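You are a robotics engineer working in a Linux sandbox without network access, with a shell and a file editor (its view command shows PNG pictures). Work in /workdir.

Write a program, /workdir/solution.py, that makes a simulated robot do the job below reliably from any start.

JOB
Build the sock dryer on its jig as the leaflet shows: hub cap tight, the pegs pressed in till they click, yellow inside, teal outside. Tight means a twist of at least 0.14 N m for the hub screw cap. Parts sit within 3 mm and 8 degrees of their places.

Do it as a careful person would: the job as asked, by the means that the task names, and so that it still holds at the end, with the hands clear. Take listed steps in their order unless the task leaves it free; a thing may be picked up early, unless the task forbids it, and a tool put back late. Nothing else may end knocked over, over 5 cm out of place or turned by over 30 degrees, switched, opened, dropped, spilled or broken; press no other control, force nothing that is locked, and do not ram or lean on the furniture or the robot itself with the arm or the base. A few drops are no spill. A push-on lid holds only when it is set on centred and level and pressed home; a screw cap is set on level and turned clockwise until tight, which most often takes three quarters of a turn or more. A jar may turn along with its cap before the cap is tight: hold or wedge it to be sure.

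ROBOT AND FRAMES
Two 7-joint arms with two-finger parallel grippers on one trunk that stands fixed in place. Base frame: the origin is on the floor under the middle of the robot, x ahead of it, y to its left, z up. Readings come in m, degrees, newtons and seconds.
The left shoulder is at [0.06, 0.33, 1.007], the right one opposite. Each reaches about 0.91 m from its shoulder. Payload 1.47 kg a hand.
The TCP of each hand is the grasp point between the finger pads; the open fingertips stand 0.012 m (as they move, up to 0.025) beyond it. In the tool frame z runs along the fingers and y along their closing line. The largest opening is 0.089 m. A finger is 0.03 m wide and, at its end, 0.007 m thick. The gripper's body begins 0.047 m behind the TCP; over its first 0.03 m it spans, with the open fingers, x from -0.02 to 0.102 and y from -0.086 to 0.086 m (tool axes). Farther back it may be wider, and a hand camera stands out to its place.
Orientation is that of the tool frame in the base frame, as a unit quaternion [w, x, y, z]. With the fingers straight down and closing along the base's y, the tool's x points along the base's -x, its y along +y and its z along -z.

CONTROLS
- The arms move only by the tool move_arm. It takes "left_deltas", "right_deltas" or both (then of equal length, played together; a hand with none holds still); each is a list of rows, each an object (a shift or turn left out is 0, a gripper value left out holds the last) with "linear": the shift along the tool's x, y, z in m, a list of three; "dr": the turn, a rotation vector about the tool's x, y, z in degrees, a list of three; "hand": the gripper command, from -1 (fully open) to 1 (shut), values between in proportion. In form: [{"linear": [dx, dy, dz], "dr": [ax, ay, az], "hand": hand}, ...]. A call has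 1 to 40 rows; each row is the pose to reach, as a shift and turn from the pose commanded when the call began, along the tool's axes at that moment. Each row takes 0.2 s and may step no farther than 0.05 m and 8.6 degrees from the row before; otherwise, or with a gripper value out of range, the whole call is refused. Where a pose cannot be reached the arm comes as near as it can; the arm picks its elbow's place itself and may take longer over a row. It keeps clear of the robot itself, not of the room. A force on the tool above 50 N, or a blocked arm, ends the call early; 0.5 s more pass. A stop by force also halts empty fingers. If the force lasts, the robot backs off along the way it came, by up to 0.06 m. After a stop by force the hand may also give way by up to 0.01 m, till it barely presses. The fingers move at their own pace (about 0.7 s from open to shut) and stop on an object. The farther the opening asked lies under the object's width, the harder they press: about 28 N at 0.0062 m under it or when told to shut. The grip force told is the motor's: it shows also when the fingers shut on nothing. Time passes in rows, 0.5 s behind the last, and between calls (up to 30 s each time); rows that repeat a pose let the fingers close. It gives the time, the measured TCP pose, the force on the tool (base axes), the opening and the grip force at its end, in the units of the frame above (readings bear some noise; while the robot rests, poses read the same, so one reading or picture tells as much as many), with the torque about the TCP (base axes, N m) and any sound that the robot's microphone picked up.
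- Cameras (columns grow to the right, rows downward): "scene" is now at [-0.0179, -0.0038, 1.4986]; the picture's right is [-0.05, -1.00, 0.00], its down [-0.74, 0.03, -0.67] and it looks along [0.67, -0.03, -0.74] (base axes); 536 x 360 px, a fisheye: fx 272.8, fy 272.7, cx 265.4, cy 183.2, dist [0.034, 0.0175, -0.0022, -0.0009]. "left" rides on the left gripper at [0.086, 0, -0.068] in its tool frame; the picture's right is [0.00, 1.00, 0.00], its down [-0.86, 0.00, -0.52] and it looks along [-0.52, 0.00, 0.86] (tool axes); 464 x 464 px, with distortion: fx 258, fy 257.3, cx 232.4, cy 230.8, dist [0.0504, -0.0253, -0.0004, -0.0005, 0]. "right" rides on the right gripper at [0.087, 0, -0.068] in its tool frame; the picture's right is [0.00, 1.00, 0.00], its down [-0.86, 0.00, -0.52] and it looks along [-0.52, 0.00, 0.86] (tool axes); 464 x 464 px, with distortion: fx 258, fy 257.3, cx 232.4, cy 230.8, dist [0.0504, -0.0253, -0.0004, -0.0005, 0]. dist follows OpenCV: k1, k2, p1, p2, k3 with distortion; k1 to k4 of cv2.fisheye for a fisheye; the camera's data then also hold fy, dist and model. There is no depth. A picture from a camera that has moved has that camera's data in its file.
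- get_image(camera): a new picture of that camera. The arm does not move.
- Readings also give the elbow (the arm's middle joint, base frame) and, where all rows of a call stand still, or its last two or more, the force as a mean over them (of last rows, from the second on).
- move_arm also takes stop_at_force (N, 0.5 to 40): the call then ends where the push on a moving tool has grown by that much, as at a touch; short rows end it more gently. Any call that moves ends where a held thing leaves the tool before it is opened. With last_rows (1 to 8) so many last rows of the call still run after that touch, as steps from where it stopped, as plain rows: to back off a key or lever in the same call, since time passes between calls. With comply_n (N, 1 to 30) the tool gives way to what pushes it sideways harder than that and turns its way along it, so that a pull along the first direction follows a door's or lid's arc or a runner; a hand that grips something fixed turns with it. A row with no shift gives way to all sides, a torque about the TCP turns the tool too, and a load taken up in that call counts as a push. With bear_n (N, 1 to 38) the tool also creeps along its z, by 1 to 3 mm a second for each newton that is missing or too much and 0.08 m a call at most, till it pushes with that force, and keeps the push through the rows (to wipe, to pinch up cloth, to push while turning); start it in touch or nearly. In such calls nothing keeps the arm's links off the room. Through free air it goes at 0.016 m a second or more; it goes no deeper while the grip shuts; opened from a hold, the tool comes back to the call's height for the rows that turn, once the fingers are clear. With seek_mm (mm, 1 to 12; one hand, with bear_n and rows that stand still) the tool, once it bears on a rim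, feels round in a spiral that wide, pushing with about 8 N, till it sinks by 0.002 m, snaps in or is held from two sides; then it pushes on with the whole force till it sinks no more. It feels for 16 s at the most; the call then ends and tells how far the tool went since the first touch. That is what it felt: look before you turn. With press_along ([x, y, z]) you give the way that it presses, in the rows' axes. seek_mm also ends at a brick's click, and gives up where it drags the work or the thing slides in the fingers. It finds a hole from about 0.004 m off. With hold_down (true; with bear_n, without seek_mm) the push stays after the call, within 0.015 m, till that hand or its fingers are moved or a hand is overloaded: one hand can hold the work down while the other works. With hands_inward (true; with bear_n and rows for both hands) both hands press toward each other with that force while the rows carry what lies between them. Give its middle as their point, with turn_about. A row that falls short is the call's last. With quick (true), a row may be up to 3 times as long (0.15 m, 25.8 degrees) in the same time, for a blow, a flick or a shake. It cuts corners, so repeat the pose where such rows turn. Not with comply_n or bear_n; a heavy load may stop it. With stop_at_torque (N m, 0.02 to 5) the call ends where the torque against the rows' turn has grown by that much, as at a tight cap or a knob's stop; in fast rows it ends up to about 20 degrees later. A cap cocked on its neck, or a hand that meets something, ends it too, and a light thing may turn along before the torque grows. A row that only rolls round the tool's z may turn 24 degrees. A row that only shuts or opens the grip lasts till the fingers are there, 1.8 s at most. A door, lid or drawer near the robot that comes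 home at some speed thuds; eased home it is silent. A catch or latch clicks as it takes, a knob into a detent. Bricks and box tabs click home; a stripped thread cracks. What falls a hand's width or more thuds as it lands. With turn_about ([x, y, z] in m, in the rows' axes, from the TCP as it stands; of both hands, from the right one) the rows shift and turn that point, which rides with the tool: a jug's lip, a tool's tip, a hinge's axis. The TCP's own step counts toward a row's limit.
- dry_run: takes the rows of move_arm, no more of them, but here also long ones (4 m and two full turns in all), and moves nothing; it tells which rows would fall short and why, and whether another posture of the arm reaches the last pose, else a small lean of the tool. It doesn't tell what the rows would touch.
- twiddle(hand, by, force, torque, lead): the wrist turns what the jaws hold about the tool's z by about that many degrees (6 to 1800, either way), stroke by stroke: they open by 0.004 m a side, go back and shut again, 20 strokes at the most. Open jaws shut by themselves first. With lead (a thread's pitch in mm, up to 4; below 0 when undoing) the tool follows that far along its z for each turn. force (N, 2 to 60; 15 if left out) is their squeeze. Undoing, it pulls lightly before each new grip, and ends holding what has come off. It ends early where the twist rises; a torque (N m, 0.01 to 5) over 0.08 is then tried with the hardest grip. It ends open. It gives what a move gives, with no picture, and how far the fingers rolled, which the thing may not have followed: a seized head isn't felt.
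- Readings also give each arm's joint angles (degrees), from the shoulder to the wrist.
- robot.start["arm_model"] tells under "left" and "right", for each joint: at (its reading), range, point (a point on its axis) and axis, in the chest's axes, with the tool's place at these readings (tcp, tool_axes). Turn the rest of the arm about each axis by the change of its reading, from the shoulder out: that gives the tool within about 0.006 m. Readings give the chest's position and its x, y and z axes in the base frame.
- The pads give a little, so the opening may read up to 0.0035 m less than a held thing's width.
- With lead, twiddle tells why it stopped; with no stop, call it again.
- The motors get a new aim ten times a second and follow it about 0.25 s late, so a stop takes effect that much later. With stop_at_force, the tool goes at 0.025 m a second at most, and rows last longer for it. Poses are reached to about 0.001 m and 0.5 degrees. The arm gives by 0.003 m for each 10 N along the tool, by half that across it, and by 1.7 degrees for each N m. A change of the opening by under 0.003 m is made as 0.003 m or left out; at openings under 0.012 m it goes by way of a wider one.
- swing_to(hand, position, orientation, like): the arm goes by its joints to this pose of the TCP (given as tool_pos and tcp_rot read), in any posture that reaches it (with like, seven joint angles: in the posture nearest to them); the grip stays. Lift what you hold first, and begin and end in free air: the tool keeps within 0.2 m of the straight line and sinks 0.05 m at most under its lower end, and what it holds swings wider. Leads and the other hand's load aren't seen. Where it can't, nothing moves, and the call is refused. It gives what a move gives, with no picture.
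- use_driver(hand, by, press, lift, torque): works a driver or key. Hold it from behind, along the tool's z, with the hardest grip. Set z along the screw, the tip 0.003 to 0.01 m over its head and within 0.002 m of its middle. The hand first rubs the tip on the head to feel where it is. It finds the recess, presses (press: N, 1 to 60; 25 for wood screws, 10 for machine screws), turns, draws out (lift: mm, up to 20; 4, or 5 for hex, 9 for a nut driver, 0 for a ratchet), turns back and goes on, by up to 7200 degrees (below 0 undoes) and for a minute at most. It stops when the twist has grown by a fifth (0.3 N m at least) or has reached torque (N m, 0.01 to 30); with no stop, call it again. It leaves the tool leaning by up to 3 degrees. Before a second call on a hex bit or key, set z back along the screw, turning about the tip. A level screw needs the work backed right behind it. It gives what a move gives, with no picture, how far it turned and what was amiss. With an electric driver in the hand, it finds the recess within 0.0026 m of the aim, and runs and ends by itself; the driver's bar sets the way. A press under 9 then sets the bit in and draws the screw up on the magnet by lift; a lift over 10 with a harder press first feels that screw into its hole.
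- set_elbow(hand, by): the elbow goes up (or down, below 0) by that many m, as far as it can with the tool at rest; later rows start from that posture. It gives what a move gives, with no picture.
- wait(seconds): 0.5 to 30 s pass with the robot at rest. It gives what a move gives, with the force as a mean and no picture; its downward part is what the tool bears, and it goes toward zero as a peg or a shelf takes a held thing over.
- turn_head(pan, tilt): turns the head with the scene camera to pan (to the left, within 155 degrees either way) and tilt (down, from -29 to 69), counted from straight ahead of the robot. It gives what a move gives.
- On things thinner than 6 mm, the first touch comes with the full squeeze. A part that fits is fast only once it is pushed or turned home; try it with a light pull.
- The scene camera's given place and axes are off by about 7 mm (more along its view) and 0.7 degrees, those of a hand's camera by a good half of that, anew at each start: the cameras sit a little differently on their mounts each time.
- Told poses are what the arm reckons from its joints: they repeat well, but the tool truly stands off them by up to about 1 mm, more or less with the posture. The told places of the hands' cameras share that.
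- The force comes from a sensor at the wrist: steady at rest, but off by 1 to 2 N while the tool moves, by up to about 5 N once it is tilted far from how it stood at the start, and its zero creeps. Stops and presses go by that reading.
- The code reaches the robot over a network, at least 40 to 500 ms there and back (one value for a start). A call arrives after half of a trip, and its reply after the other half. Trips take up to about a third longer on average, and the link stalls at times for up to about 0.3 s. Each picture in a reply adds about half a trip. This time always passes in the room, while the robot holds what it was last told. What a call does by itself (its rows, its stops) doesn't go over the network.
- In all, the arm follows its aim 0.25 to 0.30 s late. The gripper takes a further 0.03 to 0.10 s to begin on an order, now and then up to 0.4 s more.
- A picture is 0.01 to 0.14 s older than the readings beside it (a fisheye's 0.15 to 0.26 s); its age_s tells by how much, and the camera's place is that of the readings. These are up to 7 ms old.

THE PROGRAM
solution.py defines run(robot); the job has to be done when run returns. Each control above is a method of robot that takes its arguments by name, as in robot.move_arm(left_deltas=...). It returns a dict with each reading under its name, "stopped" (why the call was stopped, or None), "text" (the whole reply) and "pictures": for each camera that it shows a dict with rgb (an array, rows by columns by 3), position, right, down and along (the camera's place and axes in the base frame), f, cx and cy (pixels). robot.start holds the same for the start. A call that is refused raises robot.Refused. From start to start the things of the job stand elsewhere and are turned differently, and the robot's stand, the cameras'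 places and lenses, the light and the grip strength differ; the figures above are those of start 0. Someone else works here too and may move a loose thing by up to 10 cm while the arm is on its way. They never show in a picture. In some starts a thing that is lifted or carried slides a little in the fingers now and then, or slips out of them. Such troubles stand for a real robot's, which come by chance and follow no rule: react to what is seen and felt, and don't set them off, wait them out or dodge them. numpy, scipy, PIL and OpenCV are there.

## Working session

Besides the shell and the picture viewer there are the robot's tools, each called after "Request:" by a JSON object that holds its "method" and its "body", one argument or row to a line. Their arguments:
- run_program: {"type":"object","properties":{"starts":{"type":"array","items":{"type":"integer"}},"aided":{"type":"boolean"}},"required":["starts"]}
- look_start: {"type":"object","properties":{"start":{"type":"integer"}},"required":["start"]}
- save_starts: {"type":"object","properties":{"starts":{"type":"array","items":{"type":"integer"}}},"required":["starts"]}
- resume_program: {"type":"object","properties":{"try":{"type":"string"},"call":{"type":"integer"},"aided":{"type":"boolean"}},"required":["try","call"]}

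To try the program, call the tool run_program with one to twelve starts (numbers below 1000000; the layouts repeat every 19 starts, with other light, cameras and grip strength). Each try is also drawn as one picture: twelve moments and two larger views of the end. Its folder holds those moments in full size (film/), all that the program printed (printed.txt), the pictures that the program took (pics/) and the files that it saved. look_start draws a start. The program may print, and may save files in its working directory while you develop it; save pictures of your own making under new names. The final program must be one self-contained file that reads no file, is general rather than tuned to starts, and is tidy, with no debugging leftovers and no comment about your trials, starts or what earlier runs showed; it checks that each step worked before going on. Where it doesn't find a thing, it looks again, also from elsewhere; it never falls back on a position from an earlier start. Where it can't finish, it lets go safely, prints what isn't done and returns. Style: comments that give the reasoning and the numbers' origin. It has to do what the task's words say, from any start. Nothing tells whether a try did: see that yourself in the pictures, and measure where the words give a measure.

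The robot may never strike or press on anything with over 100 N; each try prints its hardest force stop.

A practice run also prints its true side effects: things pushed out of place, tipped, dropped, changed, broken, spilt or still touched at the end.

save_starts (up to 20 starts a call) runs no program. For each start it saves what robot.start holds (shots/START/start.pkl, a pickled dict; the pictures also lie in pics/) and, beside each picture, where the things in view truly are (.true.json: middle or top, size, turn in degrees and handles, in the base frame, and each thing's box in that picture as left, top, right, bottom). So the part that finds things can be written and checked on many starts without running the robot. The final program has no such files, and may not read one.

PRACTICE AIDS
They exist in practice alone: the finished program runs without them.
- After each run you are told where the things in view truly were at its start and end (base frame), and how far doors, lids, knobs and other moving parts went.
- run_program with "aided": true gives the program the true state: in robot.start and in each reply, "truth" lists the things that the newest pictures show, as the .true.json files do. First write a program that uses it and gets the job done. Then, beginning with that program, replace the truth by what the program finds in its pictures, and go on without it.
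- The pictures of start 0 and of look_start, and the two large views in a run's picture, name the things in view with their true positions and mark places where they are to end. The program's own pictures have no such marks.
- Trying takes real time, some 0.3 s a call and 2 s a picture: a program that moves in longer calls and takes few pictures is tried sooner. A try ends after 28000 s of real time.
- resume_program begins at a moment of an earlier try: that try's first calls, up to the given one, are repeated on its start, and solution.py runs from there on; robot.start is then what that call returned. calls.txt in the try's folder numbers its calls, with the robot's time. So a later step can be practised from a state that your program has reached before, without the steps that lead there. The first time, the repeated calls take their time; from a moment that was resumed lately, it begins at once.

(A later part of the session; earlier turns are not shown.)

```bash
cd /workdir && cat src/p2_hand.py
```

```text
# ---------------------------------------------------------------------------------- the robot

# From the arm model: the wrist's last bend lies 247 mm behind the TCP and 76 mm off the tool's axis,
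# and at most 649 mm from the shoulder.  The last 4 mm are left unused, as the arm gets inexact there.
WRIST_BACK, WRIST_ASIDE, STRETCH = 247 * MM, 76 * MM, 645 * MM
NO_LOAD = np.zeros((0, 4))


class Link:
    """The robot and its newest readings, shared by both hands."""

    def __init__(self, robot):
        self.robot, self.readings = robot, robot.start

    def call(self, control, **arguments):
        try:
            self.readings = getattr(self.robot, control)(**arguments)
        except self.robot.Refused as refusal:
            raise Trouble(f'{control} was refused: {refusal}')
        return self.readings

    def heard(self, *sounds):
        lines = [line for line in self.readings['text'].splitlines() if line.startswith('heard')]
        return any(sound in line for line in lines for sound in sounds)

    def picture(self, camera):
        return self.robot.get_image(camera=camera)['pictures'][camera]


class Hand:
    """One arm: its kinematics, its clearance in the room, and its moves."""

    def __init__(self, link, side, room):
        self.link, self.side, self.room = link, side, room
        start = link.robot.start
        model = start['arm_model'][side]
        chest = Pose(start['chest position'], np.array(start['chest axes']).T)
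        self.zero, self.limits = np.array(model['at']), np.array(model['range'], float)
        self.points, self.axes = chest(model['point']), np.array(model['axis']) @ chest.R.T
        self.axes /= np.linalg.norm(self.axes, axis=1)[:, None]
        self.end = chest * Pose(model['tcp'], np.array(model['tool_axes']).T)
        self.shoulder = self.points[0]
        self.aim = self.pose  # the pose last commanded; under a push it differs from the measured one
        self.part, self.held = None, None  # the part in the fingers, and its pose in the tool frame
        self.view = View(link.picture(side))
        self.camera = self.pose.inverse * self.view.told
        self.mount, self.white = Pose(), 255

    def reading(self, name):
        return np.array(self.link.readings[f'{self.side}_{name}'], float)

    @property
    def pose(self):
        return Pose(self.reading('tool_pos'), Rotation.from_quat(np.roll(self.reading('tcp_rot'), -1)).as_matrix())

    @property
    def opening(self):
        return float(self.reading('opening'))

    @property
    def force(self):
        return self.reading('contact_force')

    @property
    def load(self):
        """The skin of the part in the fingers.  An upright peg may have slid down as far as the pads go."""
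        if self.part is None:
            return NO_LOAD
        skin = self.part.kind.skin
        return balls(self.held, np.vstack([skin, skin - np.r_[self.part.slack * UP, 0]]))

    def azimuth(self, point):
        return bearing(point - self.shoulder)

    # ------------------------------------------------------------------------------ kinematics

    def forward(self, joints):
        """The tool's pose, and each joint's centre and axis."""
        p, R, points, axes = np.zeros(3), np.eye(3), [], []
        for point, axis, angle in zip(self.points, self.axes, joints - self.zero):
            points.append(p + R @ point)
            axes.append(R @ axis)
            R = R @ rot(axis * angle)
            p = points[-1] - R @ point
        return Pose(p, R) * self.end, np.array(points), np.array(axes)

    def wrist(self, pose):
        """Where the wrist's last bend lies when it is turned towards the shoulder."""
        back = pose.p - WRIST_BACK * pose.R[:, 2]
        aside = self.shoulder - back
        aside -= (aside @ pose.R[:, 2]) * pose.R[:, 2]
        return back + WRIST_ASIDE * aside / max(length(aside), 1e-6)

    def stretch(self, pose):
        return length(self.wrist(pose) - self.shoulder)

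    def solve(self, pose, joints, swivel=0.0):
        """Joint angles for a pose by damped least squares, the third joint near swivel; or None."""
        joints = np.array(joints, float)
        for _ in range(60):
            reached, points, axes = self.forward(joints)
            miss = np.r_[pose.p - reached.p, 0.2 * np.radians(rotvec(pose.R @ reached.R.T)),
                         0.005 * np.radians(swivel - joints[2])]
            J = np.r_[np.cross(axes, reached.p - points).T, 0.2 * axes.T, 0.005 * np.eye(7)[2:3]]
            step = np.degrees(np.linalg.solve(J.T @ J + 2e-5 * np.eye(7), J.T @ miss))
            # 8 degrees are kept from each joint's end for the short straight moves that follow.
            moved = np.clip(joints + step * min(1, 20 / np.abs(step).max()),
                            self.limits[:, 0] + 8, self.limits[:, 1] - 8)
            done, joints = np.abs(moved - joints).max() < 0.05, moved
            if done:
                break
        return joints if length(miss[:6]) < 1.5 * MM else None

    def posture(self, pose):
        """A posture with the elbow up and the wrist little twisted, or None."""
        if self.stretch(pose) > STRETCH + 1e-4:
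            return None
        spin = np.sign(self.axes[0, 2])
        azimuth = self.azimuth(self.wrist(pose))
        turn = -spin * wrap(pose.yaw - azimuth)
        best, best_cost = None, np.inf
        for twist, bend in ((0, 40), (0, -40), (70, 40), (-70, 40)):
            joints = self.solve(pose, [spin * azimuth, 30, 0, 100, twist, bend, wrap(turn - twist)])
            if joints is not None and self.room.gap(self.links(joints)) > 3 * MM:
                cost = 2 * abs(joints[2]) + abs(joints[4]) + 0.3 * abs(joints[6])
                if cost < best_cost:
                    best, best_cost = joints, cost
                if abs(joints[2]) < 10 and abs(joints[4]) < 70:
                    break
        return best

    # ------------------------------------------------------------------------------ clearance

    def links(self, joints):
        """Balls that cover the forearm and the wrist; the radii are from pictures of the arm."""
        _, points, axes = self.forward(joints)
        elbow, wrist = points[3], points[5]
        return np.array([[*(wrist + side * axes[5]), 45 * MM] for side in (-45 * MM, 0, 45 * MM)]
                        + [[*(wrist + share * (elbow - wrist)), 55 * MM] for share in np.linspace(0.25, 1, 6)])

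    def gap(self, pose, opening, skip=(), load=NO_LOAD):
        """Clearance of the gripper and its load at a pose."""
        return self.room.gap(balls(pose, np.vstack([gripper_hull(round(opening, 3)), load])), skip)

    def fits(self, poses, opening, skip=(), load=NO_LOAD, gap=1 * MM):
        return (all(self.stretch(pose) <= STRETCH + 1e-4 for pose in poses)
                and all(self.gap(pose, opening, skip, load) >= gap for pose in poses))

    def raised(self, pose, by):
        """The pose lifted, and drawn towards the shoulder as far as the reach demands."""
        pose = pose + by * UP
        for _ in range(100):
            if self.stretch(pose) <= STRETCH:
                break
            pose = pose + -2 * MM * heading(self.azimuth(self.wrist(pose)))
        return pose

    def effort(self, pose, opening, skip=(), rise=28 * MM):
        """How awkward it is to work at a pose and to rise from it; infinite where it cannot be done."""
        way = [pose + height * UP for height in {0, rise / 2, rise}]
        stretch = max(self.stretch(step) for step in way)
        if stretch > STRETCH - 2 * MM:  # the work may prove to be that much farther
            return np.inf
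        gap = min(self.gap(step, opening, skip) for step in way)
        if gap < 1 * MM:
            return np.inf
        tilt = np.degrees(np.arccos(np.clip(-pose.R[2, 2], -1, 1)))
        return (tilt / 30 + abs(wrap(pose.yaw - self.azimuth(pose.p))) / 200
                + max(0, 1 - gap / (6 * MM)) * 2 + max(0, 1 - (STRETCH - stretch) / (15 * MM)) * 2)

    # ------------------------------------------------------------------------------ the camera

    def picture(self):
        """A picture at rest.  Its place is taken from the tool's reading, on which the moves are based too."""
        self.link.call('wait', seconds=0.5)
        picture = self.link.picture(self.side)
        return dict(picture, position=self.pose.p - View(picture).told.R @ self.camera.inverse.p)

    def look(self):
        self.view = View(self.picture(), self.mount, self.white)
        return self.past_gripper(self.view)

    def past_gripper(self, view):
        body = prism((-47, -25, 25, -52, 52), (-55, -27, 27, -52, 52), 0)
        pose = view.told * self.camera.inverse
        return view.hiding([pose(part[:, :3]) for part in finger_parts(self.opening) + [body]])

    def past_load(self, view):
        return view.hiding([(view.told * self.camera.inverse * self.held)(self.part.kind.skin[:, :3])] if self.part else [])

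    def viewpoint(self, target, distance, yaw, lean):
        """A pose from which the camera looks straight at the target, leaning more if need be; or None."""
        for more in range(0, 65 - lean, 5):
            camera = Pose(R=tool(yaw, lean + more)) * self.camera
            pose = Pose(target - camera([0, 0, distance]), tool(yaw, lean + more))
            if self.fits([pose], FULL_OPENING, gap=20 * MM) and self.posture(pose) is not None:
                return pose

    def vantage(self, pose, points):
        """The pose just above and beside the given one from which most of the points are in sight.

        The arm's errors change little over so short a way, so what is measured there holds at the pose."""
        view = self.past_load(self.past_gripper(self.view))
        options = []
        for up, back, aside in itertools.product((45, 60, 80, 110), (0, 25, 50, 75), (0, 25, -25, 50, -50)):
            option = self.raised(pose + level([0, 0, 0], pose.yaw)([-back, aside, 0]) * MM, up * MM)
            pixels = view.lens((option * self.camera * self.mount).inverse(points))
            seen = sample(view.clear, pixels[None], cv2.INTER_NEAREST).mean()
            options.append((length(option.p - pose.p) / 0.2 - seen, option))
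        for _, option in sorted(options, key=lambda pair: pair[0]):
            if self.fits([option], self.opening, load=self.load, gap=10 * MM) and self.posture(option) is not None:
                return option
        raise Trouble(f'the {self.side} hand has no place to look from')

    # ------------------------------------------------------------------------------ moves

    def play(self, poses, opening=None, **options):
        """Runs through the poses, one a row; tells whether the call was stopped."""
        here = self.aim.inverse
        rows = [{'linear': (here * pose).p.tolist(), 'dr': rotvec((here * pose).R).tolist()} for pose in poses]
        if opening is not None:
            for row in rows:
                row['hand'] = float(np.clip(1 - 2 * opening / FULL_OPENING, -1, 1))
        reply = self.link.call('move_arm', **{self.side + '_deltas': rows}, **options)
        # The robot takes the measured pose as its new aim after a stop or a shortfall.
        self.aim = self.pose if reply['stopped'] or 'out of reach' in reply['text'] else poses[-1]
        return bool(reply['stopped'])

    def grip(self, opening):
        if abs(opening - self.opening) > 1.5 * MM:
            self.play([self.aim] * 2, opening)

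    def line(self, pose, step=25 * MM, opening=None, **options):
        """A straight move, in calls of 40 rows at the most; tells whether it was stopped."""
        for _ in range(8):
            poses = between(self.aim, pose, step, 7)
            if self.play(poses[:40], opening, **options):
                return True
            if len(poses) <= 40:
                break
        return False

    def move(self, pose, careful=False, opening=None):
        """A straight move through free air.  Near things it goes slowly and stops at a touch."""
        touch = {'stop_at_force': 6} if careful else {}
        for _ in range(2):  # after a push the aim may be off at first
            if self.line(pose, (5 if careful else 25) * MM, opening, **touch):
                raise Trouble(f'the {self.side} hand was stopped on its way')
            if length(self.pose.p - pose.p) < 2 * MM:
                return
            self.aim = self.pose
        if length(self.pose.p - pose.p) > 4 * MM:
            raise Trouble(f'the {self.side} hand fell short')

    def touch(self, pose, beyond):
        """Comes down towards a pose until something is felt; tells how far above the pose that was."""
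        for _ in range(2):  # a chamfer may stop it once
            self.line(pose + -beyond * UP, 2 * MM, stop_at_force=4)
            if self.pose.p[2] < pose.p[2] + 2 * MM:
                break
        return self.pose.p[2] - pose.p[2]

    def feel(self, pose, limit):
        """Sets the part down at a pose; tells whether it found its hole or pin.

        Where it stands higher than the limit it may have slid in the fingers, which it can only do along
        the pads.  So it is tried every 2 mm along them, and left at the lowest place."""
        heights, step = {}, 0
        for _ in range(12):
            heights[step] = self.touch(pose + 2 * MM * step * heading(pose.yaw), 4 * MM)
            if heights[step] < limit:
                return True
            # Touches repeat to 0.4 mm, and a chamfer lets a part down by 1.5 mm.
            best = min(heights, key=heights.get)
            found = max(heights.values()) - heights[best] > 0.9 * MM
            untried = [other for other in ((best - 1, best + 1) if found else (1, -1, 2, -2, 3, -3))
                       if other not in heights]
            if not untried and (not found or heights[step] < heights[best] + 0.3 * MM):
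                return found
            step, clear = (untried + [best])[0], (max(heights.values()) + 4 * MM) * UP
            self.play([Pose(np.r_[self.pose.p[:2], pose.p[2]], pose.R) + clear] * 3)
            self.play([pose + 2 * MM * step * heading(pose.yaw) + clear + rise * UP for rise in (3 * MM, 0)])
        return False

    def press(self, pose):
        """Pushes down towards a pose, harder and harder until a snap is heard; tells whether it was.

        The push grows by only 0.6 to 1 N for each millimetre of aim, and it bends the arm aside and tilts
        the tool.  So each step also takes out most of what the tool has strayed from its line.  That sets
        a peg upright, too, that has slid in the fingers."""
        rest, first = self.force[2], self.pose
        for step in range(26):
            here, line = self.pose, first.towards(pose, np.clip((step - 1) / 3, 0, 1))
            spare = 37 - (self.force[2] - rest)  # push fits take up to about 35 N
            if spare < 1 or here.p[2] < pose.p[2] - 8 * MM:
                break
            if here.p[2] - self.aim.p[2] < 28 * MM:
                back = Pose(0.7 * (line.p - here.p) * [1, 1, 0], rot(0.7 * rotvec(pose.R @ here.R.T)))
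                self.play([Pose(self.aim.p + back.p - 3 * MM * UP, back.R @ self.aim.R)])
            else:  # an arm that ends a row 35 mm short counts as blocked, so the rest is one slow row
                self.play(between(self.aim, here.towards(self.aim, 2), 45 * MM, 8)[:1], stop_at_force=spare)
            if self.link.heard('snap', 'click'):
                return True
        return False

    def ease(self, pose):
        """Lets the push die down to 1 or 2 N while the tool goes over a pose."""
        end = Pose(np.r_[pose.p[:2], self.pose.p[2] - 1 * MM], pose.R)
        self.play([self.aim.towards(end, share) for share in np.sin(np.linspace(0, np.pi / 2, 13)[1:]) ** 2])

    def swing_is_clear(self, start, end, gap):
        lowest = min(self.forward(joints)[0].p[2] for joints in (start, end)) - 35 * MM  # a swing may sink by 50
        for joints in np.linspace(start, end, int(np.abs(end - start).max() / 2.5) + 2):
            pose = self.forward(joints)[0]
            if (pose.p[2] < lowest or self.gap(pose, self.opening, load=self.load) < gap
                    or self.room.gap(self.links(joints)) < gap):
                return False
        return True

    def travel(self, goal):
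        """Goes to a pose in free air, no higher than need be, so that a part would not fall far.

        Long straight moves let the elbow sink towards the table; so the arm swings by its joints to
        a chosen posture above the goal and comes down from there."""
        here, now = self.pose, self.reading('joint angles')
        gap = 16 * MM  # the arm model is good to 6 mm, and a swing is fast
        if (length(goal.p - here.p) < 0.1 and length(rotvec(here.R.T @ goal.R)) < 12
                and self.fits(between(here, goal, 10 * MM, 4), self.opening, load=self.load, gap=8 * MM)):
            return self.move(goal)
        final = self.posture(goal)
        if final is None:
            raise Trouble(f'the {self.side} hand cannot reach its goal')
        lifts = np.array([0, 20, 40, 65, 90, 120, 160, 210]) * MM
        starts = [(lift, self.raised(here, lift)) for lift in lifts]
        starts = [(lift, pose, self.solve(pose, now, now[2]) if lift else now) for lift, pose in starts]
        ends = [(lift, self.raised(goal, lift)) for lift in lifts]
        ends = [(lift, pose, self.solve(pose, final, final[2])) for lift, pose in ends]
        starts, ends = ([(lift, pose, joints) for lift, pose, joints in options if joints is not None
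                         and self.gap(pose, self.opening, load=self.load) >= gap] for options in (starts, ends))
        for (up, start, first), (down, end, last) in sorted(itertools.product(starts, ends),
                                                            key=lambda pair: pair[0][0] + pair[1][0]):
            if self.swing_is_clear(first, last, gap):
                if up:
                    self.move(start)
                self.swing(end, last)
                if down:
                    self.move(goal, careful=self.gap(goal, self.opening, load=self.load) < gap)
                return
        raise Trouble(f'the {self.side} hand has no clear way to its goal')

    def swing(self, pose, joints, halvings=3):
        """Swings by the joints.  The robot refuses wide arcs; these are made in halves."""
        quaternion = np.roll(Rotation.from_matrix(pose.R).as_quat(), 1)
        try:
            reply = self.link.call('swing_to', hand=self.side, position=pose.p.tolist(),
                                   orientation=quaternion.tolist(), like=joints.tolist())
        except Trouble:
            if not halvings:
                raise
            middle = (self.reading('joint angles') + joints) / 2
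            self.swing(self.forward(middle)[0], middle, halvings - 1)
            return self.swing(pose, joints, halvings - 1)
        self.aim = self.pose if reply['stopped'] else pose
        if reply['stopped']:
            raise Trouble(f'the {self.side} hand was stopped in a swing')
```

Request:
{"method": "resume_program", "body": {
  "try": "037_start70",
  "call": 532
}}

```text
start 70: the program ran to its end; ended at 1578 s after 485 calls; force stops 0; side effects: sd teal1 is still touched; picture: runs/039_start70/film.png
truly, at the start (base frame, m): sock dryer arm middle [0.53, 0.351, 0.739], turned 96.0 degrees; sock dryer arm middle [0.62, 0.365, 0.739], turned 98.0 degrees; sock dryer arm middle [0.668, 0.367, 0.739], turned 86.0 degrees; sock dryer arm middle [0.724, 0.369, 0.739], turned 90.0 degrees; sock dryer arm middle [0.776, 0.335, 0.739], turned 90.0 degrees; sock dryer arm middle [0.896, 0.335, 0.739], turned 114.0 degrees; yellow sock peg middle [0.604, -0.228, 0.767], turned 0.0 degrees; teal sock peg middle [0.712, -0.228, 0.767], turned 0.0 degrees; yellow sock peg middle [0.604, -0.27, 0.767], turned 0.0 degrees; teal sock peg middle [0.712, -0.27, 0.767], turned 0.0 degrees; yellow sock peg middle [0.604, -0.312, 0.767], turned 0.0 degrees; teal sock peg middle [0.712, -0.312, 0.767], turned 0.0 degrees; yellow sock peg middle [0.658, -0.228, 0.767], turned 0.0 degrees; teal sock peg middle [0.766, -0.228, 0.767], turned 0.0 degrees; yellow sock peg middle [0.658, -0.27, 0.767], turned 0.0 degrees; teal sock peg middle [0.766, -0.27, 0.767], turned 0.0 degrees
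truly, at the end (base frame, m): sock dryer arm middle [0.709, -0.06, 0.817], turned -91.0 degrees; sock dryer arm middle [0.726, 0.111, 0.816], turned 7.0 degrees; sock dryer arm middle [0.786, -0.016, 0.817], turned -30.0 degrees; sock dryer arm middle [0.728, 0.189, 0.816], turned 69.0 degrees; sock dryer arm middle [0.632, -0.014, 0.817], turned -150.0 degrees; sock dryer arm middle [0.632, 0.075, 0.817], turned 150.0 degrees; yellow sock peg middle [0.84, 0.059, 0.814], turned -103.0 degrees; teal sock peg middle [0.712, -0.228, 0.767], turned 0.0 degrees; yellow sock peg middle [0.788, -0.018, 0.846], turned -30.0 degrees; teal sock peg middle [0.707, -0.271, 0.778], turned 0.0 degrees; yellow sock peg middle [0.72, 0.085, 0.815], turned 160.0 degrees; teal sock peg middle [0.842, -0.049, 0.846], turned -30.0 degrees; yellow sock peg middle [0.63, -0.015, 0.849], turned 30.0 degrees; teal sock peg middle [0.766, -0.228, 0.767], turned 0.0 degrees; yellow sock peg middle [0.63, 0.076, 0.846], turned -29.0 degrees; teal sock peg middle [0.766, -0.27, 0.767], turned 0.0 degrees
Looking again, as the arm in the hub is not seen well.
Looking again, as the teal peg does not go back into the rack.
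Looking again, as the teal peg does not go back into the rack.
Looking again, as the arm in the hub is not seen well.
Looking again, as the teal peg does not go back into the rack.
Looking again, as the arm in the hub is not seen well.
Looking again, as the arm in the hub is not seen well.
Looking again, as the teal peg does not go back into the rack.
Looking again, as the arm in the hub is not seen well.
Looking again, as the teal peg does not go back into the rack.
Giving up, as the teal peg does not go back into the rack.
```

```bash
cd /workdir && for s in 66 67 68; do grep 'STATE.*teal' runs/037_start$s/trace.txt | head -1; done; cat src/p1_geometry.py
```

```text
#510 fit_one STATE 510 teal peg t=822
#517 fit_one STATE 517 teal peg t=803
#507 fit_one STATE 507 teal peg t=922
"""Builds the sock dryer on its jig in the leaflet's order: arms, cap, yellow pegs, teal pegs.

The head camera only finds the jig.  Both hand cameras are then calibrated on the hub, and every
part is measured by fitting its known edges to a close picture.  Every move is checked against a
hull of the gripper and a model of what stands on the table.  Lengths are in m, angles in degrees.
"""
import collections
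import copy
import functools
import itertools

import cv2
import numpy as np
from scipy.optimize import least_squares
from scipy.spatial.transform import Rotation

MM = 0.001
UP = np.array([0.0, 0.0, 1.0])

# The product and its jig, measured in close pictures of the hand cameras.
# Heights count from the top of the hub's wedges, which the cameras see best.
TABLE, BOARD = -95.6 * MM, -17.6 * MM
BOARD_RADIUS, HUB_RADIUS, PIN_RADIUS = 168 * MM, 35.5 * MM, 25 * MM
POST_HEIGHT = 10.5 * MM
# An arm's frame: origin on its underside below the root hole, x towards the tip.
ARM_ROOT, ARM_MIDDLE, ARM_TIP, ARM_HEIGHT = -8.8 * MM, 64.7 * MM, 138.2 * MM, 17.6 * MM
SOCKETS, SOCKET_TOP, BAR_TOP = (67 * MM, 129.8 * MM), 15.05 * MM, 12.7 * MM
# The cap's frame: origin in the middle of its underside.
FLANGE_RADIUS, FLANGE_TOP, KNOB_RADIUS, CAP_HEIGHT = 29.3 * MM, 2 * MM, 16 * MM, 18 * MM
# A peg's frame: origin in the middle of its top, x along its 16 mm profile.
PEG_LENGTH, STUD_LENGTH, PEG_IN_RACK = 65 * MM, 10 * MM, 70 * MM
BAR_WIDTH = 12 * MM  # of arms and pegs alike


class Trouble(Exception):
    """A step went wrong; the caller may look again and retry it."""


# ---------------------------------------------------------------------------------- geometry

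def rot(vector):
    """Rotation matrix of a rotation vector in degrees."""
    return cv2.Rodrigues(np.radians(np.asarray(vector, float)))[0]


def rotvec(R):
    return Rotation.from_matrix(R).as_rotvec(degrees=True)


def wrap(angle, period=360):
    return (angle + period / 2) % period - period / 2


def heading(angle):
    return np.array([np.cos(np.radians(angle)), np.sin(np.radians(angle)), 0.0])


def bearing(vector):
    return float(np.degrees(np.arctan2(vector[1], vector[0])))


def length(vector):
    return float(np.linalg.norm(vector))


class Pose:
    """A frame: position p, and axes as the columns of R."""

    def __init__(self, p=(0, 0, 0), R=np.eye(3)):
        self.p, self.R = np.array(p, float), R

    def __mul__(self, other):
        return Pose(self.p + self.R @ other.p, self.R @ other.R)

    def __add__(self, shift):
        return Pose(self.p + shift, self.R)

    def __call__(self, points):
        return self.p + np.asarray(points, float) @ self.R.T

    @property
    def inverse(self):
        return Pose(-self.R.T @ self.p, self.R.T)

    @property
    def yaw(self):
        return bearing(self.R[:, 0])

    def towards(self, other, share):
        return Pose(self.p + share * (other.p - self.p), self.R @ rot(share * rotvec(self.R.T @ other.R)))


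def level(p, yaw=0.0):
    return Pose(p, rot(yaw * UP))


def tool(yaw, lean=0.0, roll=0.0):
    """Fingers down, the camera's side towards yaw; with lean the fingers point that way too."""
    return rot([0, 0, yaw]) @ rot([roll, 0, 0]) @ rot([0, -lean, 0]) @ np.diag([1.0, -1.0, -1.0])


def between(a, b, step, turn):
    """Evenly spaced poses after a up to b."""
    count = int(np.ceil(max(length(b.p - a.p) / step, length(rotvec(a.R.T @ b.R)) / turn, 1)))
    return [a.towards(b, (i + 1) / count) for i in range(count)]


# ---------------------------------------------------------------------------------- clearance

FULL_OPENING = 88.7 * MM


def fingertip(opening):
    """How far the tips stand beyond the TCP: 12 mm when open, more as their 54.7 mm links swing in."""
    return np.sqrt(54.7 ** 2 - (35 - (FULL_OPENING - opening) / MM / 2) ** 2) * MM - 30 * MM


def prism(front, back, slack):
    """Points (x, y, z, radius) on a solid between two rectangles (z, x0, x1, y0, y1), all in mm."""
    front, back = np.array(front, float), np.array(back, float)
    points = []
    for share in np.linspace(0, 1, int(length(back - front) / 14) + 2):
        z, x0, x1, y0, y1 = front + share * (back - front)
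        xs, ys = np.linspace(x0, x1, int((x1 - x0) / 8) + 2), np.linspace(y0, y1, int((y1 - y0) / 8) + 2)
        points += [(x, y, z, slack) for x in xs for y in ys if share == 0 or x in (x0, x1) or y in (y0, y1)]
    return np.array(points) * MM


def finger_parts(opening):
    """Both fingers in the tool frame as convex solids, from side pictures taken with the other hand.

    The pads are placed to a millimetre and get no slack."""
    tip, inner = fingertip(opening) / MM, opening / MM / 2
    knee_y, knee_z = (np.interp(opening / MM, (12, 30, 89), end) for end in ((57, 65, 86), (-45, -47, -62)))
    finger = [prism((tip, -15, 15, inner, inner + 7), (tip - 15, -15, 15, inner, inner + 7), 0),
              prism((tip - 16, -15, 15, inner, inner + 12), (tip - 42, -15, 15, inner, inner + 14), 1),
              prism((tip - 42, -13, 13, inner + 7, inner + 14), (knee_z, -10, 10, knee_y - 7, knee_y), 2)]
    return finger + [part * [1, -1, 1, 1] for part in finger]


@functools.cache
def gripper_hull(opening):
    """The whole gripper's skin in the tool frame, with 3 to 4 mm of slack behind the fingers."""
    return np.vstack(finger_parts(opening) + [
        prism((-47, -25, 25, -52, 52), (-150, -38, 38, -47, 47), 3),    # body
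        prism((-76, -62, -35, -18, 18), (-113, -62, -35, -18, 18), 3),  # box behind it
        prism((-60, 95, 102, -15, 15), (-76, 76, 112, -15, 15), 3),     # camera
        prism((-76, 76, 112, -15, 15), (-120, 38, 50, -15, 15), 3),     # its bracket
        prism((-150, -36, 36, -50, 50), (-190, -36, 36, -50, 50), 4),   # flange
        np.array([[0, 0, -215, 48], [0, 0, -255, 48]]) * MM])           # wrist


def pinch(point, yaw, lean, width):
    """The tool's pose that takes a thing of this width with the fingers' lowest corner level with point.

    The upright line through point passes the TCP, so that pushes along it twist nothing; at a strong
    lean it would miss the pads, and then passes just beside that corner instead."""
    angle = np.radians(abs(lean))
    depth = fingertip(width) * np.cos(angle) + 15 * MM * np.sin(angle)
    ahead = fingertip(width) * np.sin(angle) - 15 * MM * np.cos(angle)
    return Pose(point + depth * UP - np.sign(lean) * max(0, ahead) * heading(yaw), tool(yaw, lean))


def balls(pose, points):
    """Points (x, y, z, radius) of a frame, in the frame's parent."""
    return np.c_[pose(points[:, :3]), points[:, 3]]


class Room:
    """What stands on the table: by name, upright solids (x0, y0, x1, y1, radius, top) round a line."""

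    def __init__(self, table):
        self.table, self.solids = table, {}

    def put(self, name, *solids):
        self.solids[name] = np.array([[*a[:2], *b[:2], radius, top] for a, b, radius, top in solids]).reshape(-1, 6)

    def forget(self, name):
        self.solids.pop(name, None)

    def gap(self, points, skip=()):
        """Smallest distance of the points (x, y, z, radius) from anything, counted up to 40 mm."""
        far = 40 * MM
        gap = far if 'table' in skip else min(far, (points[:, 2] - points[:, 3]).min() - self.table)
        solids = np.vstack([np.zeros((0, 6))] + [s for name, s in self.solids.items() if name not in skip])
        low = (points[:, :3] - points[:, 3:]).min(0) - far
        high = (points[:, :2] + points[:, 3:]).max(0) + far
        solids = solids[(np.maximum(solids[:, :2], solids[:, 2:4]) + solids[:, 4:5] > low[:2]).all(1)
                        & (np.minimum(solids[:, :2], solids[:, 2:4]) - solids[:, 4:5] < high).all(1)
                        & (solids[:, 5] > low[2])]
        if not len(solids):
            return gap
        points = points[points[:, 2] - points[:, 3] < solids[:, 5].max() + far]
        dx, dy = points[:, :1] - solids[:, 0], points[:, 1:2] - solids[:, 1]
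        ux, uy = (solids[:, 2:4] - solids[:, :2]).T
        along = np.clip((dx * ux + dy * uy) / (ux * ux + uy * uy + 1e-12), 0, 1)
        beside = np.hypot(dx - along * ux, dy - along * uy) - solids[:, 4]
        above = points[:, 2:3] - solids[:, 5]
        distance = np.where((beside > 0) & (above > 0), np.hypot(beside, above), np.maximum(beside, above))
        return min(gap, (distance - points[:, 3:]).min())
```

```bash
cd /workdir && cat src/p3_vision.py
```

```text
# ---------------------------------------------------------------------------------- pictures

# Colours count relative to the white plastic; the board sets the balance, as it is seldom overexposed.
BOARD_COLOUR = np.array([0.86, 0.71, 0.52])
# Weights of red, green and blue under which each plastic is brighter than all around it.
CHANNELS = {'white': (0, 0, 1), 'teal': (-1.5, 0.75, 0.75), 'yellow': (0, 1.6, -1.1)}
# Blue over red hardly depends on the shade: 0.2 on yellow, 0.58 on wood, 1 on white, 2.5 on teal.
BLUENESS = {'yellow': (0, 0.38), 'wood': (0.42, 0.74), 'white': (0.8, 1.35), 'teal': (1.5, np.inf)}


def offset(values):
    """A small pose from three shifts in mm and three turns in degrees."""
    return Pose(np.asarray(values[:3]) * MM, rot(values[3:6]))


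def sample(image, pixels, way=cv2.INTER_LINEAR):
    return cv2.remap(image, np.float32(pixels[..., 0]), np.float32(pixels[..., 1]), way)


def shows(rgb, colour):
    low, high = BLUENESS[colour]
    blueness = rgb[..., 2] / np.maximum(rgb[..., 0], 0.01)
    return (blueness > low) & (blueness < high) & (rgb.max(-1) > (0.45 if colour == 'white' else 0.12))


class View:
    """A picture, its lens, the camera's pose, and which pixels are not hidden by something nearer."""

    def __init__(self, picture, mount=Pose(), white=255):
        self.rgb = np.float32(picture['rgb'] / white)
        self.focal, self.centre = np.array([[picture['f'], picture['fy']], [picture['cx'], picture['cy']]])
        self.distortion, self.fisheye = np.array(picture['dist']), picture['model'] == 'fisheye'
        u, _, vt = np.linalg.svd(np.array([picture['right'], picture['down'], picture['along']], float).T)
        self.told = Pose(picture['position'], u @ vt)
        self.pose = self.told * mount
        self.clear = np.pad(np.ones(np.array(self.rgb.shape[:2]) - 8, np.uint8), 4)

    def lens(self, local):
        """Pixels of points given in the camera's frame."""
        x, y = (local[..., axis] / np.maximum(local[..., 2], 1e-3) for axis in (0, 1))
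        d = self.distortion
        if self.fisheye:
            radius = np.hypot(x, y) + 1e-9
            angle = np.arctan(radius)
            scale = angle * np.polyval([*d[::-1], 1], angle ** 2) / radius
            x, y = x * scale, y * scale
        else:
            square = np.minimum(x * x + y * y, 2)  # beyond the picture's corners the polynomial folds back
            scale = 1 + d[0] * square + d[1] * square ** 2
            x, y = (x * scale + 2 * d[2] * x * y + d[3] * (square + 2 * x * x),
                    y * scale + 2 * d[3] * x * y + d[2] * (square + 2 * y * y))
        return np.clip(np.stack([x, y], -1) * self.focal + self.centre, -5000, 5000)

    def project(self, points):
        return self.lens(self.pose.inverse(points))

    def hiding(self, solids, margin=3):
        """This view without the pixels on which convex solids (arrays of points) fall."""
        view = copy.copy(self)
        view.clear = self.clear.copy()
        for points in solids:
            hull = cv2.convexHull(np.int32(np.round(self.project(points))))
            cv2.fillConvexPoly(view.clear, hull, 0)
            cv2.polylines(view.clear, [hull], True, 0, 2 * margin)
        return view

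    def colours(self, points):
        """For a 2-d array of points their colours, and whether they are in sight."""
        pixels = self.project(points)
        return sample(self.rgb, pixels), sample(self.clear, pixels, cv2.INTER_NEAREST) > 0


def grid(middle, half, cell):
    """A level square of points round the middle; x goes with the columns, y with the rows."""
    steps = np.arange(-round(half / cell), round(half / cell) + 1) * cell
    x, y = np.meshgrid(steps, steps)
    return middle + np.stack([x, y, 0 * x], -1)


def rim(middle, radius):
    return middle + radius * np.array([heading(angle) for angle in range(0, 360, 6)])


# ---------------------------------------------------------------------------------- edge fits

def straight(a, b, margin=1.5, spacing=2.5):
    """Edge points with their tangents, from ends in mm.  Seen from above, the bright side is the left."""
    a, b = np.array(a, float), np.array(b, float)
    along = np.linspace(margin, length(b - a) - margin, int(length(b - a) / spacing) + 1)
    tangent = (b - a) / length(b - a)
    return np.c_[(a + along[:, None] * tangent) * MM, np.tile(tangent, (len(along), 1))]


def polygon(corners, z, **options):
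    return np.vstack([straight((*a, z), (*b, z), **options) for a, b in zip(corners, np.roll(corners, -1, 0))])


def rectangle(x0, x1, half, z, **options):
    return polygon([(x0, -half), (x1, -half), (x1, half), (x0, half)], z, **options)


def arc(x, z, radius, angles=range(0, 360, 30), hole=False):
    return np.array([[*(([x, 0, z] + radius * heading(angle)) * MM), *heading(angle + (-90 if hole else 90))]
                     for angle in angles])


def placed(edges, pose):
    return np.c_[pose(edges[:, :3]), edges[:, 3:] @ pose.R.T]


# The top faces of the hub's six wedges, with a slot along x.
WEDGE = polygon([(11.48, 6.63), (34.88, 6.63), (30.74, 17.75), (23.18, 26.89)], 0, margin=2.2, spacing=2.4)
HUB_EDGES = np.vstack([placed(WEDGE, level([0, 0, 0], angle)) for angle in range(0, 360, 60)])
# An arm's root block with its hole, then its bar and its two sockets.
ROOT_EDGES = np.vstack([rectangle(-8.8, 16.9, 5.85, 17.6), arc(0, 17.6, 3, hole=True)])
BAR_EDGES = np.vstack([straight((x0, -5.85, 12.7), (x1, -5.85, 12.7), 1, 4) for x0, x1 in ((21, 57), (77, 120))]
                      + [straight((x1, 5.85, 12.7), (x0, 5.85, 12.7), 1, 4) for x0, x1 in ((21, 57), (77, 120))]
                      + [arc(67, 15.05, 8.4, np.r_[60:121:12, 240:301:12]), arc(67, 13.9, 3.25, hole=True),
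                         arc(129.8, 15.05, 8.4, range(-120, 121, 15)), arc(129.8, 13.9, 3.25, hole=True)])
ARM_EDGES = np.vstack([ROOT_EDGES, BAR_EDGES])
ARM_ENDS = np.vstack([ROOT_EDGES, arc(129.8, 15.05, 8.4, range(-60, 61, 8))])
CAP_EDGES = arc(0, 2, 29.2, range(0, 360, 5))
# The outline of the fully open fingertips in the tool frame, the mean of ten calibrated cameras.
FINGER = np.vstack([straight((15, 46.85, 11.5), (15, 50.85, 11.5), 0, 0.7),
                    straight((-13, 44.35, 11.15), (12, 44.35, 11.15), 0),
                    straight((-14.2, 44.35, -20), (-14.2, 44.35, 9), 0),
                    straight((15, 52.25, 10), (15, 52.25, 0), 0, 1.2),
                    straight((15, 53.2, -6), (15, 53.2, -18), 0, 1.5)])
FINGER_EDGES = np.vstack([FINGER, FINGER * [1, -1, 1, -1, 1, -1]])
# The ends of a peg's two jaws.
PEG_EDGES = np.vstack([rectangle(x0, x1, 6, 0, margin=0.9, spacing=1.3) for x0, x1 in ((-4.2, -1.5), (1.5, 4.2))])


def nearest_edges(view, image, edges, reach):
    """Across each edge (in the camera's frame), the strongest fall of brightness within reach pixels.

    Gives its pixel, the direction searched, a weight for its contrast, and whether it is in sight."""
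    pixels = view.lens(edges[:, :3])
    tangents = view.lens(edges[:, :3] + 1e-4 * edges[:, 3:]) - pixels
    tangents /= np.linalg.norm(tangents, axis=1)[:, None] + 1e-12
    normals = np.c_[-tangents[:, 1], tangents[:, 0]]
    steps = np.arange(-reach - 2, reach + 2.01, 0.25)
    lines = pixels[:, None] + steps[:, None] * normals[:, None]
    profiles = sum(sample(image, lines + aside * tangents[:, None], cv2.INTER_CUBIC) for aside in (-0.7, 0, 0.7)) / 3
    fall = -np.gradient(cv2.GaussianBlur(profiles, (0, 1), 2), 0.25, axis=1)
    if image.ndim == 3:  # any change of colour counts
        fall = np.linalg.norm(fall, axis=2)
    before, here, after = fall[:, :-2], fall[:, 1:-1], fall[:, 2:]
    steps = steps[1:-1]
    peaks = np.where((here >= before) & (here > after) & (np.abs(steps) <= reach),
                     here * np.exp(-0.5 * (steps / reach) ** 2), 0)
    best = peaks.argmax(1)
    a, b, c = (values[np.arange(len(best)), best] for values in (before, here, after))
    found = pixels + (steps[best] + 0.125 * (a - c) / np.minimum(a - 2 * b + c, -1e-9))[:, None] * normals
    seen = sample(view.clear, pixels[None], cv2.INTER_NEAREST)[0] > 0
    # The pictures' grain makes falls of up to 0.01 a pixel.
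    return found, normals, seen * (peaks.max(1) > 0) * np.clip((b - 0.01) / 0.035, 0, 1), seen


Match = collections.namedtuple('Match', 'value score seen')


def fit(views, colour, model, spread, reaches, start=0):
    """Finds the small values x for which the edges model(x), one set a view, lie on the pictures' edges.

    spread tells how far each value may be off.  One more value is fitted with them: by how many pixels
    blur has swollen the bright areas.  The match also tells which share of the edges in sight fits
    (score), and which share is in sight (seen)."""
    images = [view.rgb @ np.float32(CHANNELS[colour]) if colour else view.rgb for view in views]
    spread = np.r_[spread, 0.3]
    x, free = np.zeros(len(spread)), np.nonzero(spread)[0]
    x[:-1] = start
    for reach in reaches:
        found, normals, weights, seen = map(np.concatenate, zip(*(
            nearest_edges(*both, reach) for both in zip(views, images, model(x[:-1])))))

        def misses(x):
            pixels = np.vstack([view.lens(edges[:, :3]) for view, edges in zip(views, model(x[:-1]))])
            return ((pixels - found) * normals).sum(1) + x[-1]

        miss = misses(x)
        J = np.array([(misses(x + 0.01 * np.eye(len(x))[i]) - miss) / 0.01 for i in free]).T
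        for scale in np.maximum(reach / 2 * 0.6 ** np.arange(8), 0.25):
            trust = weights / (1 + (miss / scale) ** 2) / 0.3 ** 2  # a good edge is found to 0.3 pixels
            step = -np.linalg.solve(J.T @ (J * trust[:, None]) + np.diag(spread[free] ** -2.0),
                                    J.T @ (trust * miss) + x[free] / spread[free] ** 2)
            x[free] += step
            miss = miss + J @ step
    return Match(x[:-1], ((weights > 0.25) & (np.abs(miss) < 0.7)).sum() / max(seen.sum(), 1), seen.mean())


def fit_pose(views, colour, edges, pose, spread, reaches=(4, 3, 2, 1.5)):
    """The pose of a part near the one given; spread is in mm and degrees along the part's own axes."""
    match = fit(views, colour, lambda x: [placed(edges, view.pose.inverse * pose * offset(x)) for view in views],
                spread, reaches)
    return match._replace(value=pose * offset(match.value))


def search(view, colour, edges, pose, spans, steps):
    """The pose under which the edges show the most contrast, of all within spans along x, y and in yaw."""
    xs, ys, yaws = (np.arange(-span, span + 1e-6, step) for span, step in zip(spans, steps))
    shifts = np.array([[x, y, 0] for x in xs for y in ys]) * MM
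    aside = np.cross(UP, edges[:, 3:]) * steps[1] * MM
    image = view.rgb @ np.float32(CHANNELS[colour])
    guesses = []
    for yaw in yaws:
        middle = edges[:, :3].mean(0) * [1, 1, 0]
        turn = level(middle, yaw) * Pose(-middle)
        bright, dark = (view.project(pose(turn(edges[:, :3] + side) + shifts[:, None])) for side in (aside, -aside))
        seen = sample(view.clear, bright, cv2.INTER_NEAREST) * sample(view.clear, dark, cv2.INTER_NEAREST)
        contrast = (seen * (sample(image, bright) - sample(image, dark))).sum(1)
        guesses.append((contrast.max(), pose * (turn + shifts[contrast.argmax()])))
    return max(guesses, key=lambda guess: guess[0])[1]


# ---------------------------------------------------------------------------------- finding things

def spot_jig(view, middle, half, heights):
    """The hub's top, from the board: a disc of light wood with a white middle.  None if there is none."""
    cell, reach = 6 * MM, BOARD_RADIUS + 25 * MM
    radius = np.linalg.norm(grid(np.zeros(3), reach, cell), axis=-1)
    template = np.float32(np.clip((BOARD_RADIUS - radius) / cell + 0.5, 0, 1) - 2 * (radius < 30 * MM))
    # Red and green over blue: high on the board, half as high on the table, low on all that is white.
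    image = view.rgb @ np.float32([0.5, 0.5, -1])
    best, hub = 0.62, None  # a board in full sight scores 0.7 to 0.9, other things up to 0.6
    for height in heights:
        points = grid(np.r_[middle[:2], height], half + reach, cell)
        # Where the picture ends, a chequer stands in for it, which matches nothing.
        chequer = np.float32(np.indices(points.shape[:2]).sum(0) % 2 * 2 * image.mean())
        plan = np.where(view.colours(points)[1], sample(image, view.project(points)), chequer)
        scores = cv2.matchTemplate(plan, template, cv2.TM_CCOEFF_NORMED)
        if scores.max() > best:
            row, column = np.array(np.unravel_index(scores.argmax(), scores.shape)) + len(template) // 2
            best, hub = scores.max(), points[row, column] - BOARD * UP
    return hub


def fit_hub(view, middle):
    """The hub's pose near a middle known to 20 mm, with its x along one of the slots."""
    pose = search(view, 'white', HUB_EDGES, level(middle), (20, 20, 30), (2, 2, 5))
    return fit_pose([view], 'white', HUB_EDGES, pose, (3, 3, 15, 0, 0, 3))


def calibrate(views, hubs, camera):
    """The camera's error on its mount and the hub's true pose, from the hub as each view has it.

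    The robot's data put that error at about 4 mm and 0.4 degrees.  The views of the hub give it to a
    millimetre only, since the tool itself stands up to that far off; the open fingertips, seen against
    the board in the second view, give the rest.  camera is the told pose of the camera in the tool frame."""
    spread = np.r_[4, 4, 4, 0.4, 0.4, 0.4, 9, 9, 15, 0, 0, 3, np.full(3 * len(views), 0.4)]
    first = hubs[0]
    hubs = [level(hub.p, first.yaw + wrap(hub.yaw - first.yaw, 60)) for hub in hubs]

    def model(x):
        mount, hub = offset(x[:6]), first * offset(x[6:12])
        return ([placed(HUB_EDGES, (view.told * mount).inverse * (hub + own * MM))
                 for view, own in zip(views, x[12:].reshape(-1, 3))]
                + [placed(FINGER_EDGES, (camera * mount).inverse)])

    def misses(shares):
        pixels = [view.lens(edges[:, :3]) - view.project(hub(HUB_EDGES[:, :3]))
                  for view, edges, hub in zip(views, model(shares * spread), hubs)]
        return np.r_[np.ravel(pixels), shares]

    rough = least_squares(misses, np.zeros(len(spread))).x * spread
    match = fit(views + views[1:2], 'white', model, spread, (6, 4, 3, 2, 1.5), rough)
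    return match._replace(value=(offset(match.value[:6]), first * offset(match.value[6:12])))


def presence(view, points, colour):
    """1 where the points show the colour, -1 where they show another, 0 where they are out of sight."""
    rgb, seen = view.colours(points)
    return np.float32(seen * (2 * shows(rgb, colour) - 1))


def peaks(scores, least, apart):
    """Rows and columns of the highest scores, at least so many cells apart."""
    scores = scores.copy()
    while scores.max() > least:
        row, column = np.unravel_index(scores.argmax(), scores.shape)
        cv2.circle(scores, (int(column), int(row)), apart, float(scores.min()), -1)
        yield row, column


def spot_arms(view, middle, half):
    """Matches of the arms that lie face up on the level of the middle, at most half a side from it."""
    cell = 2 * MM
    points = grid(middle + 14 * MM * UP, half, cell)
    white = presence(view, points, 'white')
    x, y, _ = np.moveaxis(grid(np.zeros(3), 80 * MM, cell), -1, 0)
    yaws, scores = np.arange(0, 180, 4), []
    for yaw in yaws:  # a white stripe with something else on both sides, beyond where its flanks may show
        along, aside = np.abs(np.stack([x, y, 0 * x], -1) @ rot(yaw * UP)[:, :2]).transpose(2, 0, 1)
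        stripe = (aside < 4 * MM) & (along < 72 * MM)
        sides = (aside > 13 * MM) & (aside < 17 * MM) & (along < 72 * MM)
        scores.append(cv2.filter2D(white, -1, np.float32(stripe / stripe.sum() - sides / sides.sum()) / 2))
    scores = np.array(scores)
    found = []
    for row, column in peaks(scores.max(0), 0.4, 6):
        centre, yaw = np.r_[points[row, column, :2], middle[2]], yaws[scores[:, row, column].argmax()]
        if not any(np.all(np.abs(match.value.inverse(centre)[:2] - [ARM_MIDDLE, 0]) < [0.12, 0.012])
                   for match in found):
            match = orient_arm(view, centre, yaw)
            if match.score > 0.85 and match.seen > 0.4:  # the wrong way round, 0.8 of the edges still fit
                found.append(match)
    return found


def orient_arm(view, centre, yaw):
    """Fits an arm to a white stripe, trying both ways round and all places along it."""
    matches = []
    for pose in (level(centre, yaw), level(centre, yaw + 180)):
        pose = search(view, 'white', ARM_EDGES, pose * Pose([-ARM_MIDDLE, 0, 0]), (0, 8, 6), (1, 1, 1))
        matches.append(fit_arm(view, search(view, 'white', ARM_EDGES, pose, (60, 1, 0), (1, 1, 1))))
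    return max(matches, key=lambda match: (match.score - 0.85) * match.seen)


def fit_arm(view, pose):
    return fit_pose([view], 'white', ARM_EDGES, pose, (4, 5, 0.7, 0, 0, 3), (5, 3, 2, 1.5))


def spot_caps(view, middle, half):
    """Matches of the cap, if it stands on the level of the middle."""
    points = grid(middle + FLANGE_TOP * UP, half, 2 * MM)
    radius = np.linalg.norm(grid(np.zeros(3), 40 * MM, 2 * MM), axis=-1)
    disc, around = radius < 27 * MM, (radius > 33 * MM) & (radius < 40 * MM)
    scores = cv2.filter2D(presence(view, points, 'teal'), -1, np.float32(disc / disc.sum() - around / around.sum()) / 2)
    matches = [fit_cap(view, level(np.r_[points[place][:2], middle[2]])) for place in peaks(scores, 0.5, 25)]
    return [match for match in matches if match.score > 0.6 and match.seen > 0.4]


def fit_cap(view, pose):
    return fit_pose([view], 'teal', CAP_EDGES, pose, (5, 5, 0.7, 0, 0, 0), (6, 4, 2, 1.5))


def spot_pegs(view, middle, half, colour):
    """Matches of the pegs that stand upright with their tops on the level of the middle.

    Where one stands, nearly all of an upright line shows its colour; the rest is its spring and slots."""
    points = grid(middle, half, 1.5 * MM)
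    line = np.mean([presence(view, points - depth * MM * UP, colour) > 0 for depth in range(0, 49, 8)], 0)
    scores = cv2.GaussianBlur(line, (0, 0), 1.5)
    scores *= cv2.blur(line, (21, 21)) < 0.55  # the cap is wider than any peg
    matches = [orient_peg(view, points[place], colour) for place in peaks(scores, 0.65, 14)]
    return [match for match in matches if match.score > 0.6 and match.seen > 0.8]


def orient_peg(view, top, colour):
    pose = search(view, colour, PEG_EDGES, level(top), (9, 9, 90), (1, 1, 15))
    return fit_pose([view], colour, PEG_EDGES, pose, (1, 1, 0.7, 0, 0, 8), (2, 1.5, 1.2))


# ---------------------------------------------------------------------------------- the parts

class Kind:
    """One kind of part.  Its body is a list of cylinders (one end, other end, radius), in mm."""

    def __init__(self, name, colour, body, edges, width, opening, turns):
        self.name, self.colour, self.edges, self.turns = name, colour, edges, turns
        self.width, self.opening = width, opening  # between the pads, and of the fingers before and after
        self.body = [(np.array(a) * MM, np.array(b) * MM, radius * MM) for a, b, radius in body]
        skin = []
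        for a, b, radius in self.body:
            across = np.linalg.svd([b - a])[2][1:]
            skin += [[*(middle + radius * heading(angle)[:2] @ across), 0] for angle in range(0, 360, 30)
                     for middle in np.linspace(a, b, int(length(b - a) / (10 * MM)) + 2)]
        self.skin = np.array(skin)

    def solids(self, pose):
        for a, b, radius in self.body:
            a, b = pose(a), pose(b)
            lying = radius * length((b - a)[:2]) / length(b - a)
            inset = 0.75 * lying * (b - a) / length(b - a)  # as the room's solids have round ends
            yield a + inset, b - inset, radius, max(a[2], b[2]) + lying


PEG_BODY = [((0, 0, 0), (0, 0, -55), 8.5), ((0, 0, -55), (0, 0, -65), 3)]
ARM = Kind('arm', 'white', [((-8.8, 0, 8.8), (138.2, 0, 8.8), 8.8)], ARM_EDGES, BAR_WIDTH, 24 * MM, [0])
CAP = Kind('cap', 'teal', [((0, 0, 0), (0, 0, 2), 29.3), ((0, 0, 0), (0, 0, 18), 16)], CAP_EDGES,
           2 * KNOB_RADIUS, 43 * MM, range(0, 360, 15))
YELLOW, TEAL = PEGS = [Kind(colour + ' peg', colour, PEG_BODY, PEG_EDGES, BAR_WIDTH, 24 * MM, [0, 180])
                       for colour in ('yellow', 'teal')]


class Part:
    def __init__(self, kind, pose):
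        self.kind, self.pose = kind, pose

    @property
    def middle(self):
        return self.pose(self.kind.skin[:, :3].mean(0))

    @property
    def slack(self):
        """How far the part can slide down in the fingers without falling out."""
        return 30 * MM if self.kind in PEGS and self.pose.R[2, 2] > 0.9 else 0

    def grips(self):
        """Poses of the tool that take the part."""
        kind, pose = self.kind, self.pose
        if kind is ARM:  # on the bar, as near the root as the fingers clear the hub
            places = [(pose([36 * MM, 0, 2 * MM]), pose.yaw + turn, lean)
                      for turn in (0, 180) for lean in range(-20, 46, 5)]
        elif kind is CAP:  # on the knob, 2 mm above the flange
            places = [(pose([0, 0, 4 * MM]), yaw, lean) for yaw in range(0, 360, 10) for lean in range(0, 57, 4)]
        else:  # the farther the tool leans, the higher it has to stay over the other pegs
            places = [(pose([0, 0, np.interp(lean, (15, 60), (-30, -20)) * MM]), pose.yaw + turn, lean)
                      for turn in (0, 180) for lean in range(0, 68, 3)]
        return [pinch(point, yaw, lean, kind.width) for point, yaw, lean in places]

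    def refit(self, view):
        """The match of the part in a close view, near the pose that it is thought to have."""
        kind = self.kind
        if kind is ARM:
            return fit_arm(view, search(view, 'white', ARM_EDGES, self.pose, (6, 6, 4), (1, 1, 1)))
        if kind is CAP:
            return fit_cap(view, search(view, 'teal', CAP_EDGES, self.pose, (10, 10, 0), (2, 2, 1)))
        pose = search(view, kind.colour, PEG_EDGES, self.pose, (4, 4, 10), (0.5, 0.8, 5))
        return fit_pose([view], None, PEG_EDGES, pose, (1, 1, 0.7, 0, 0, 3), (2, 1.5))
```

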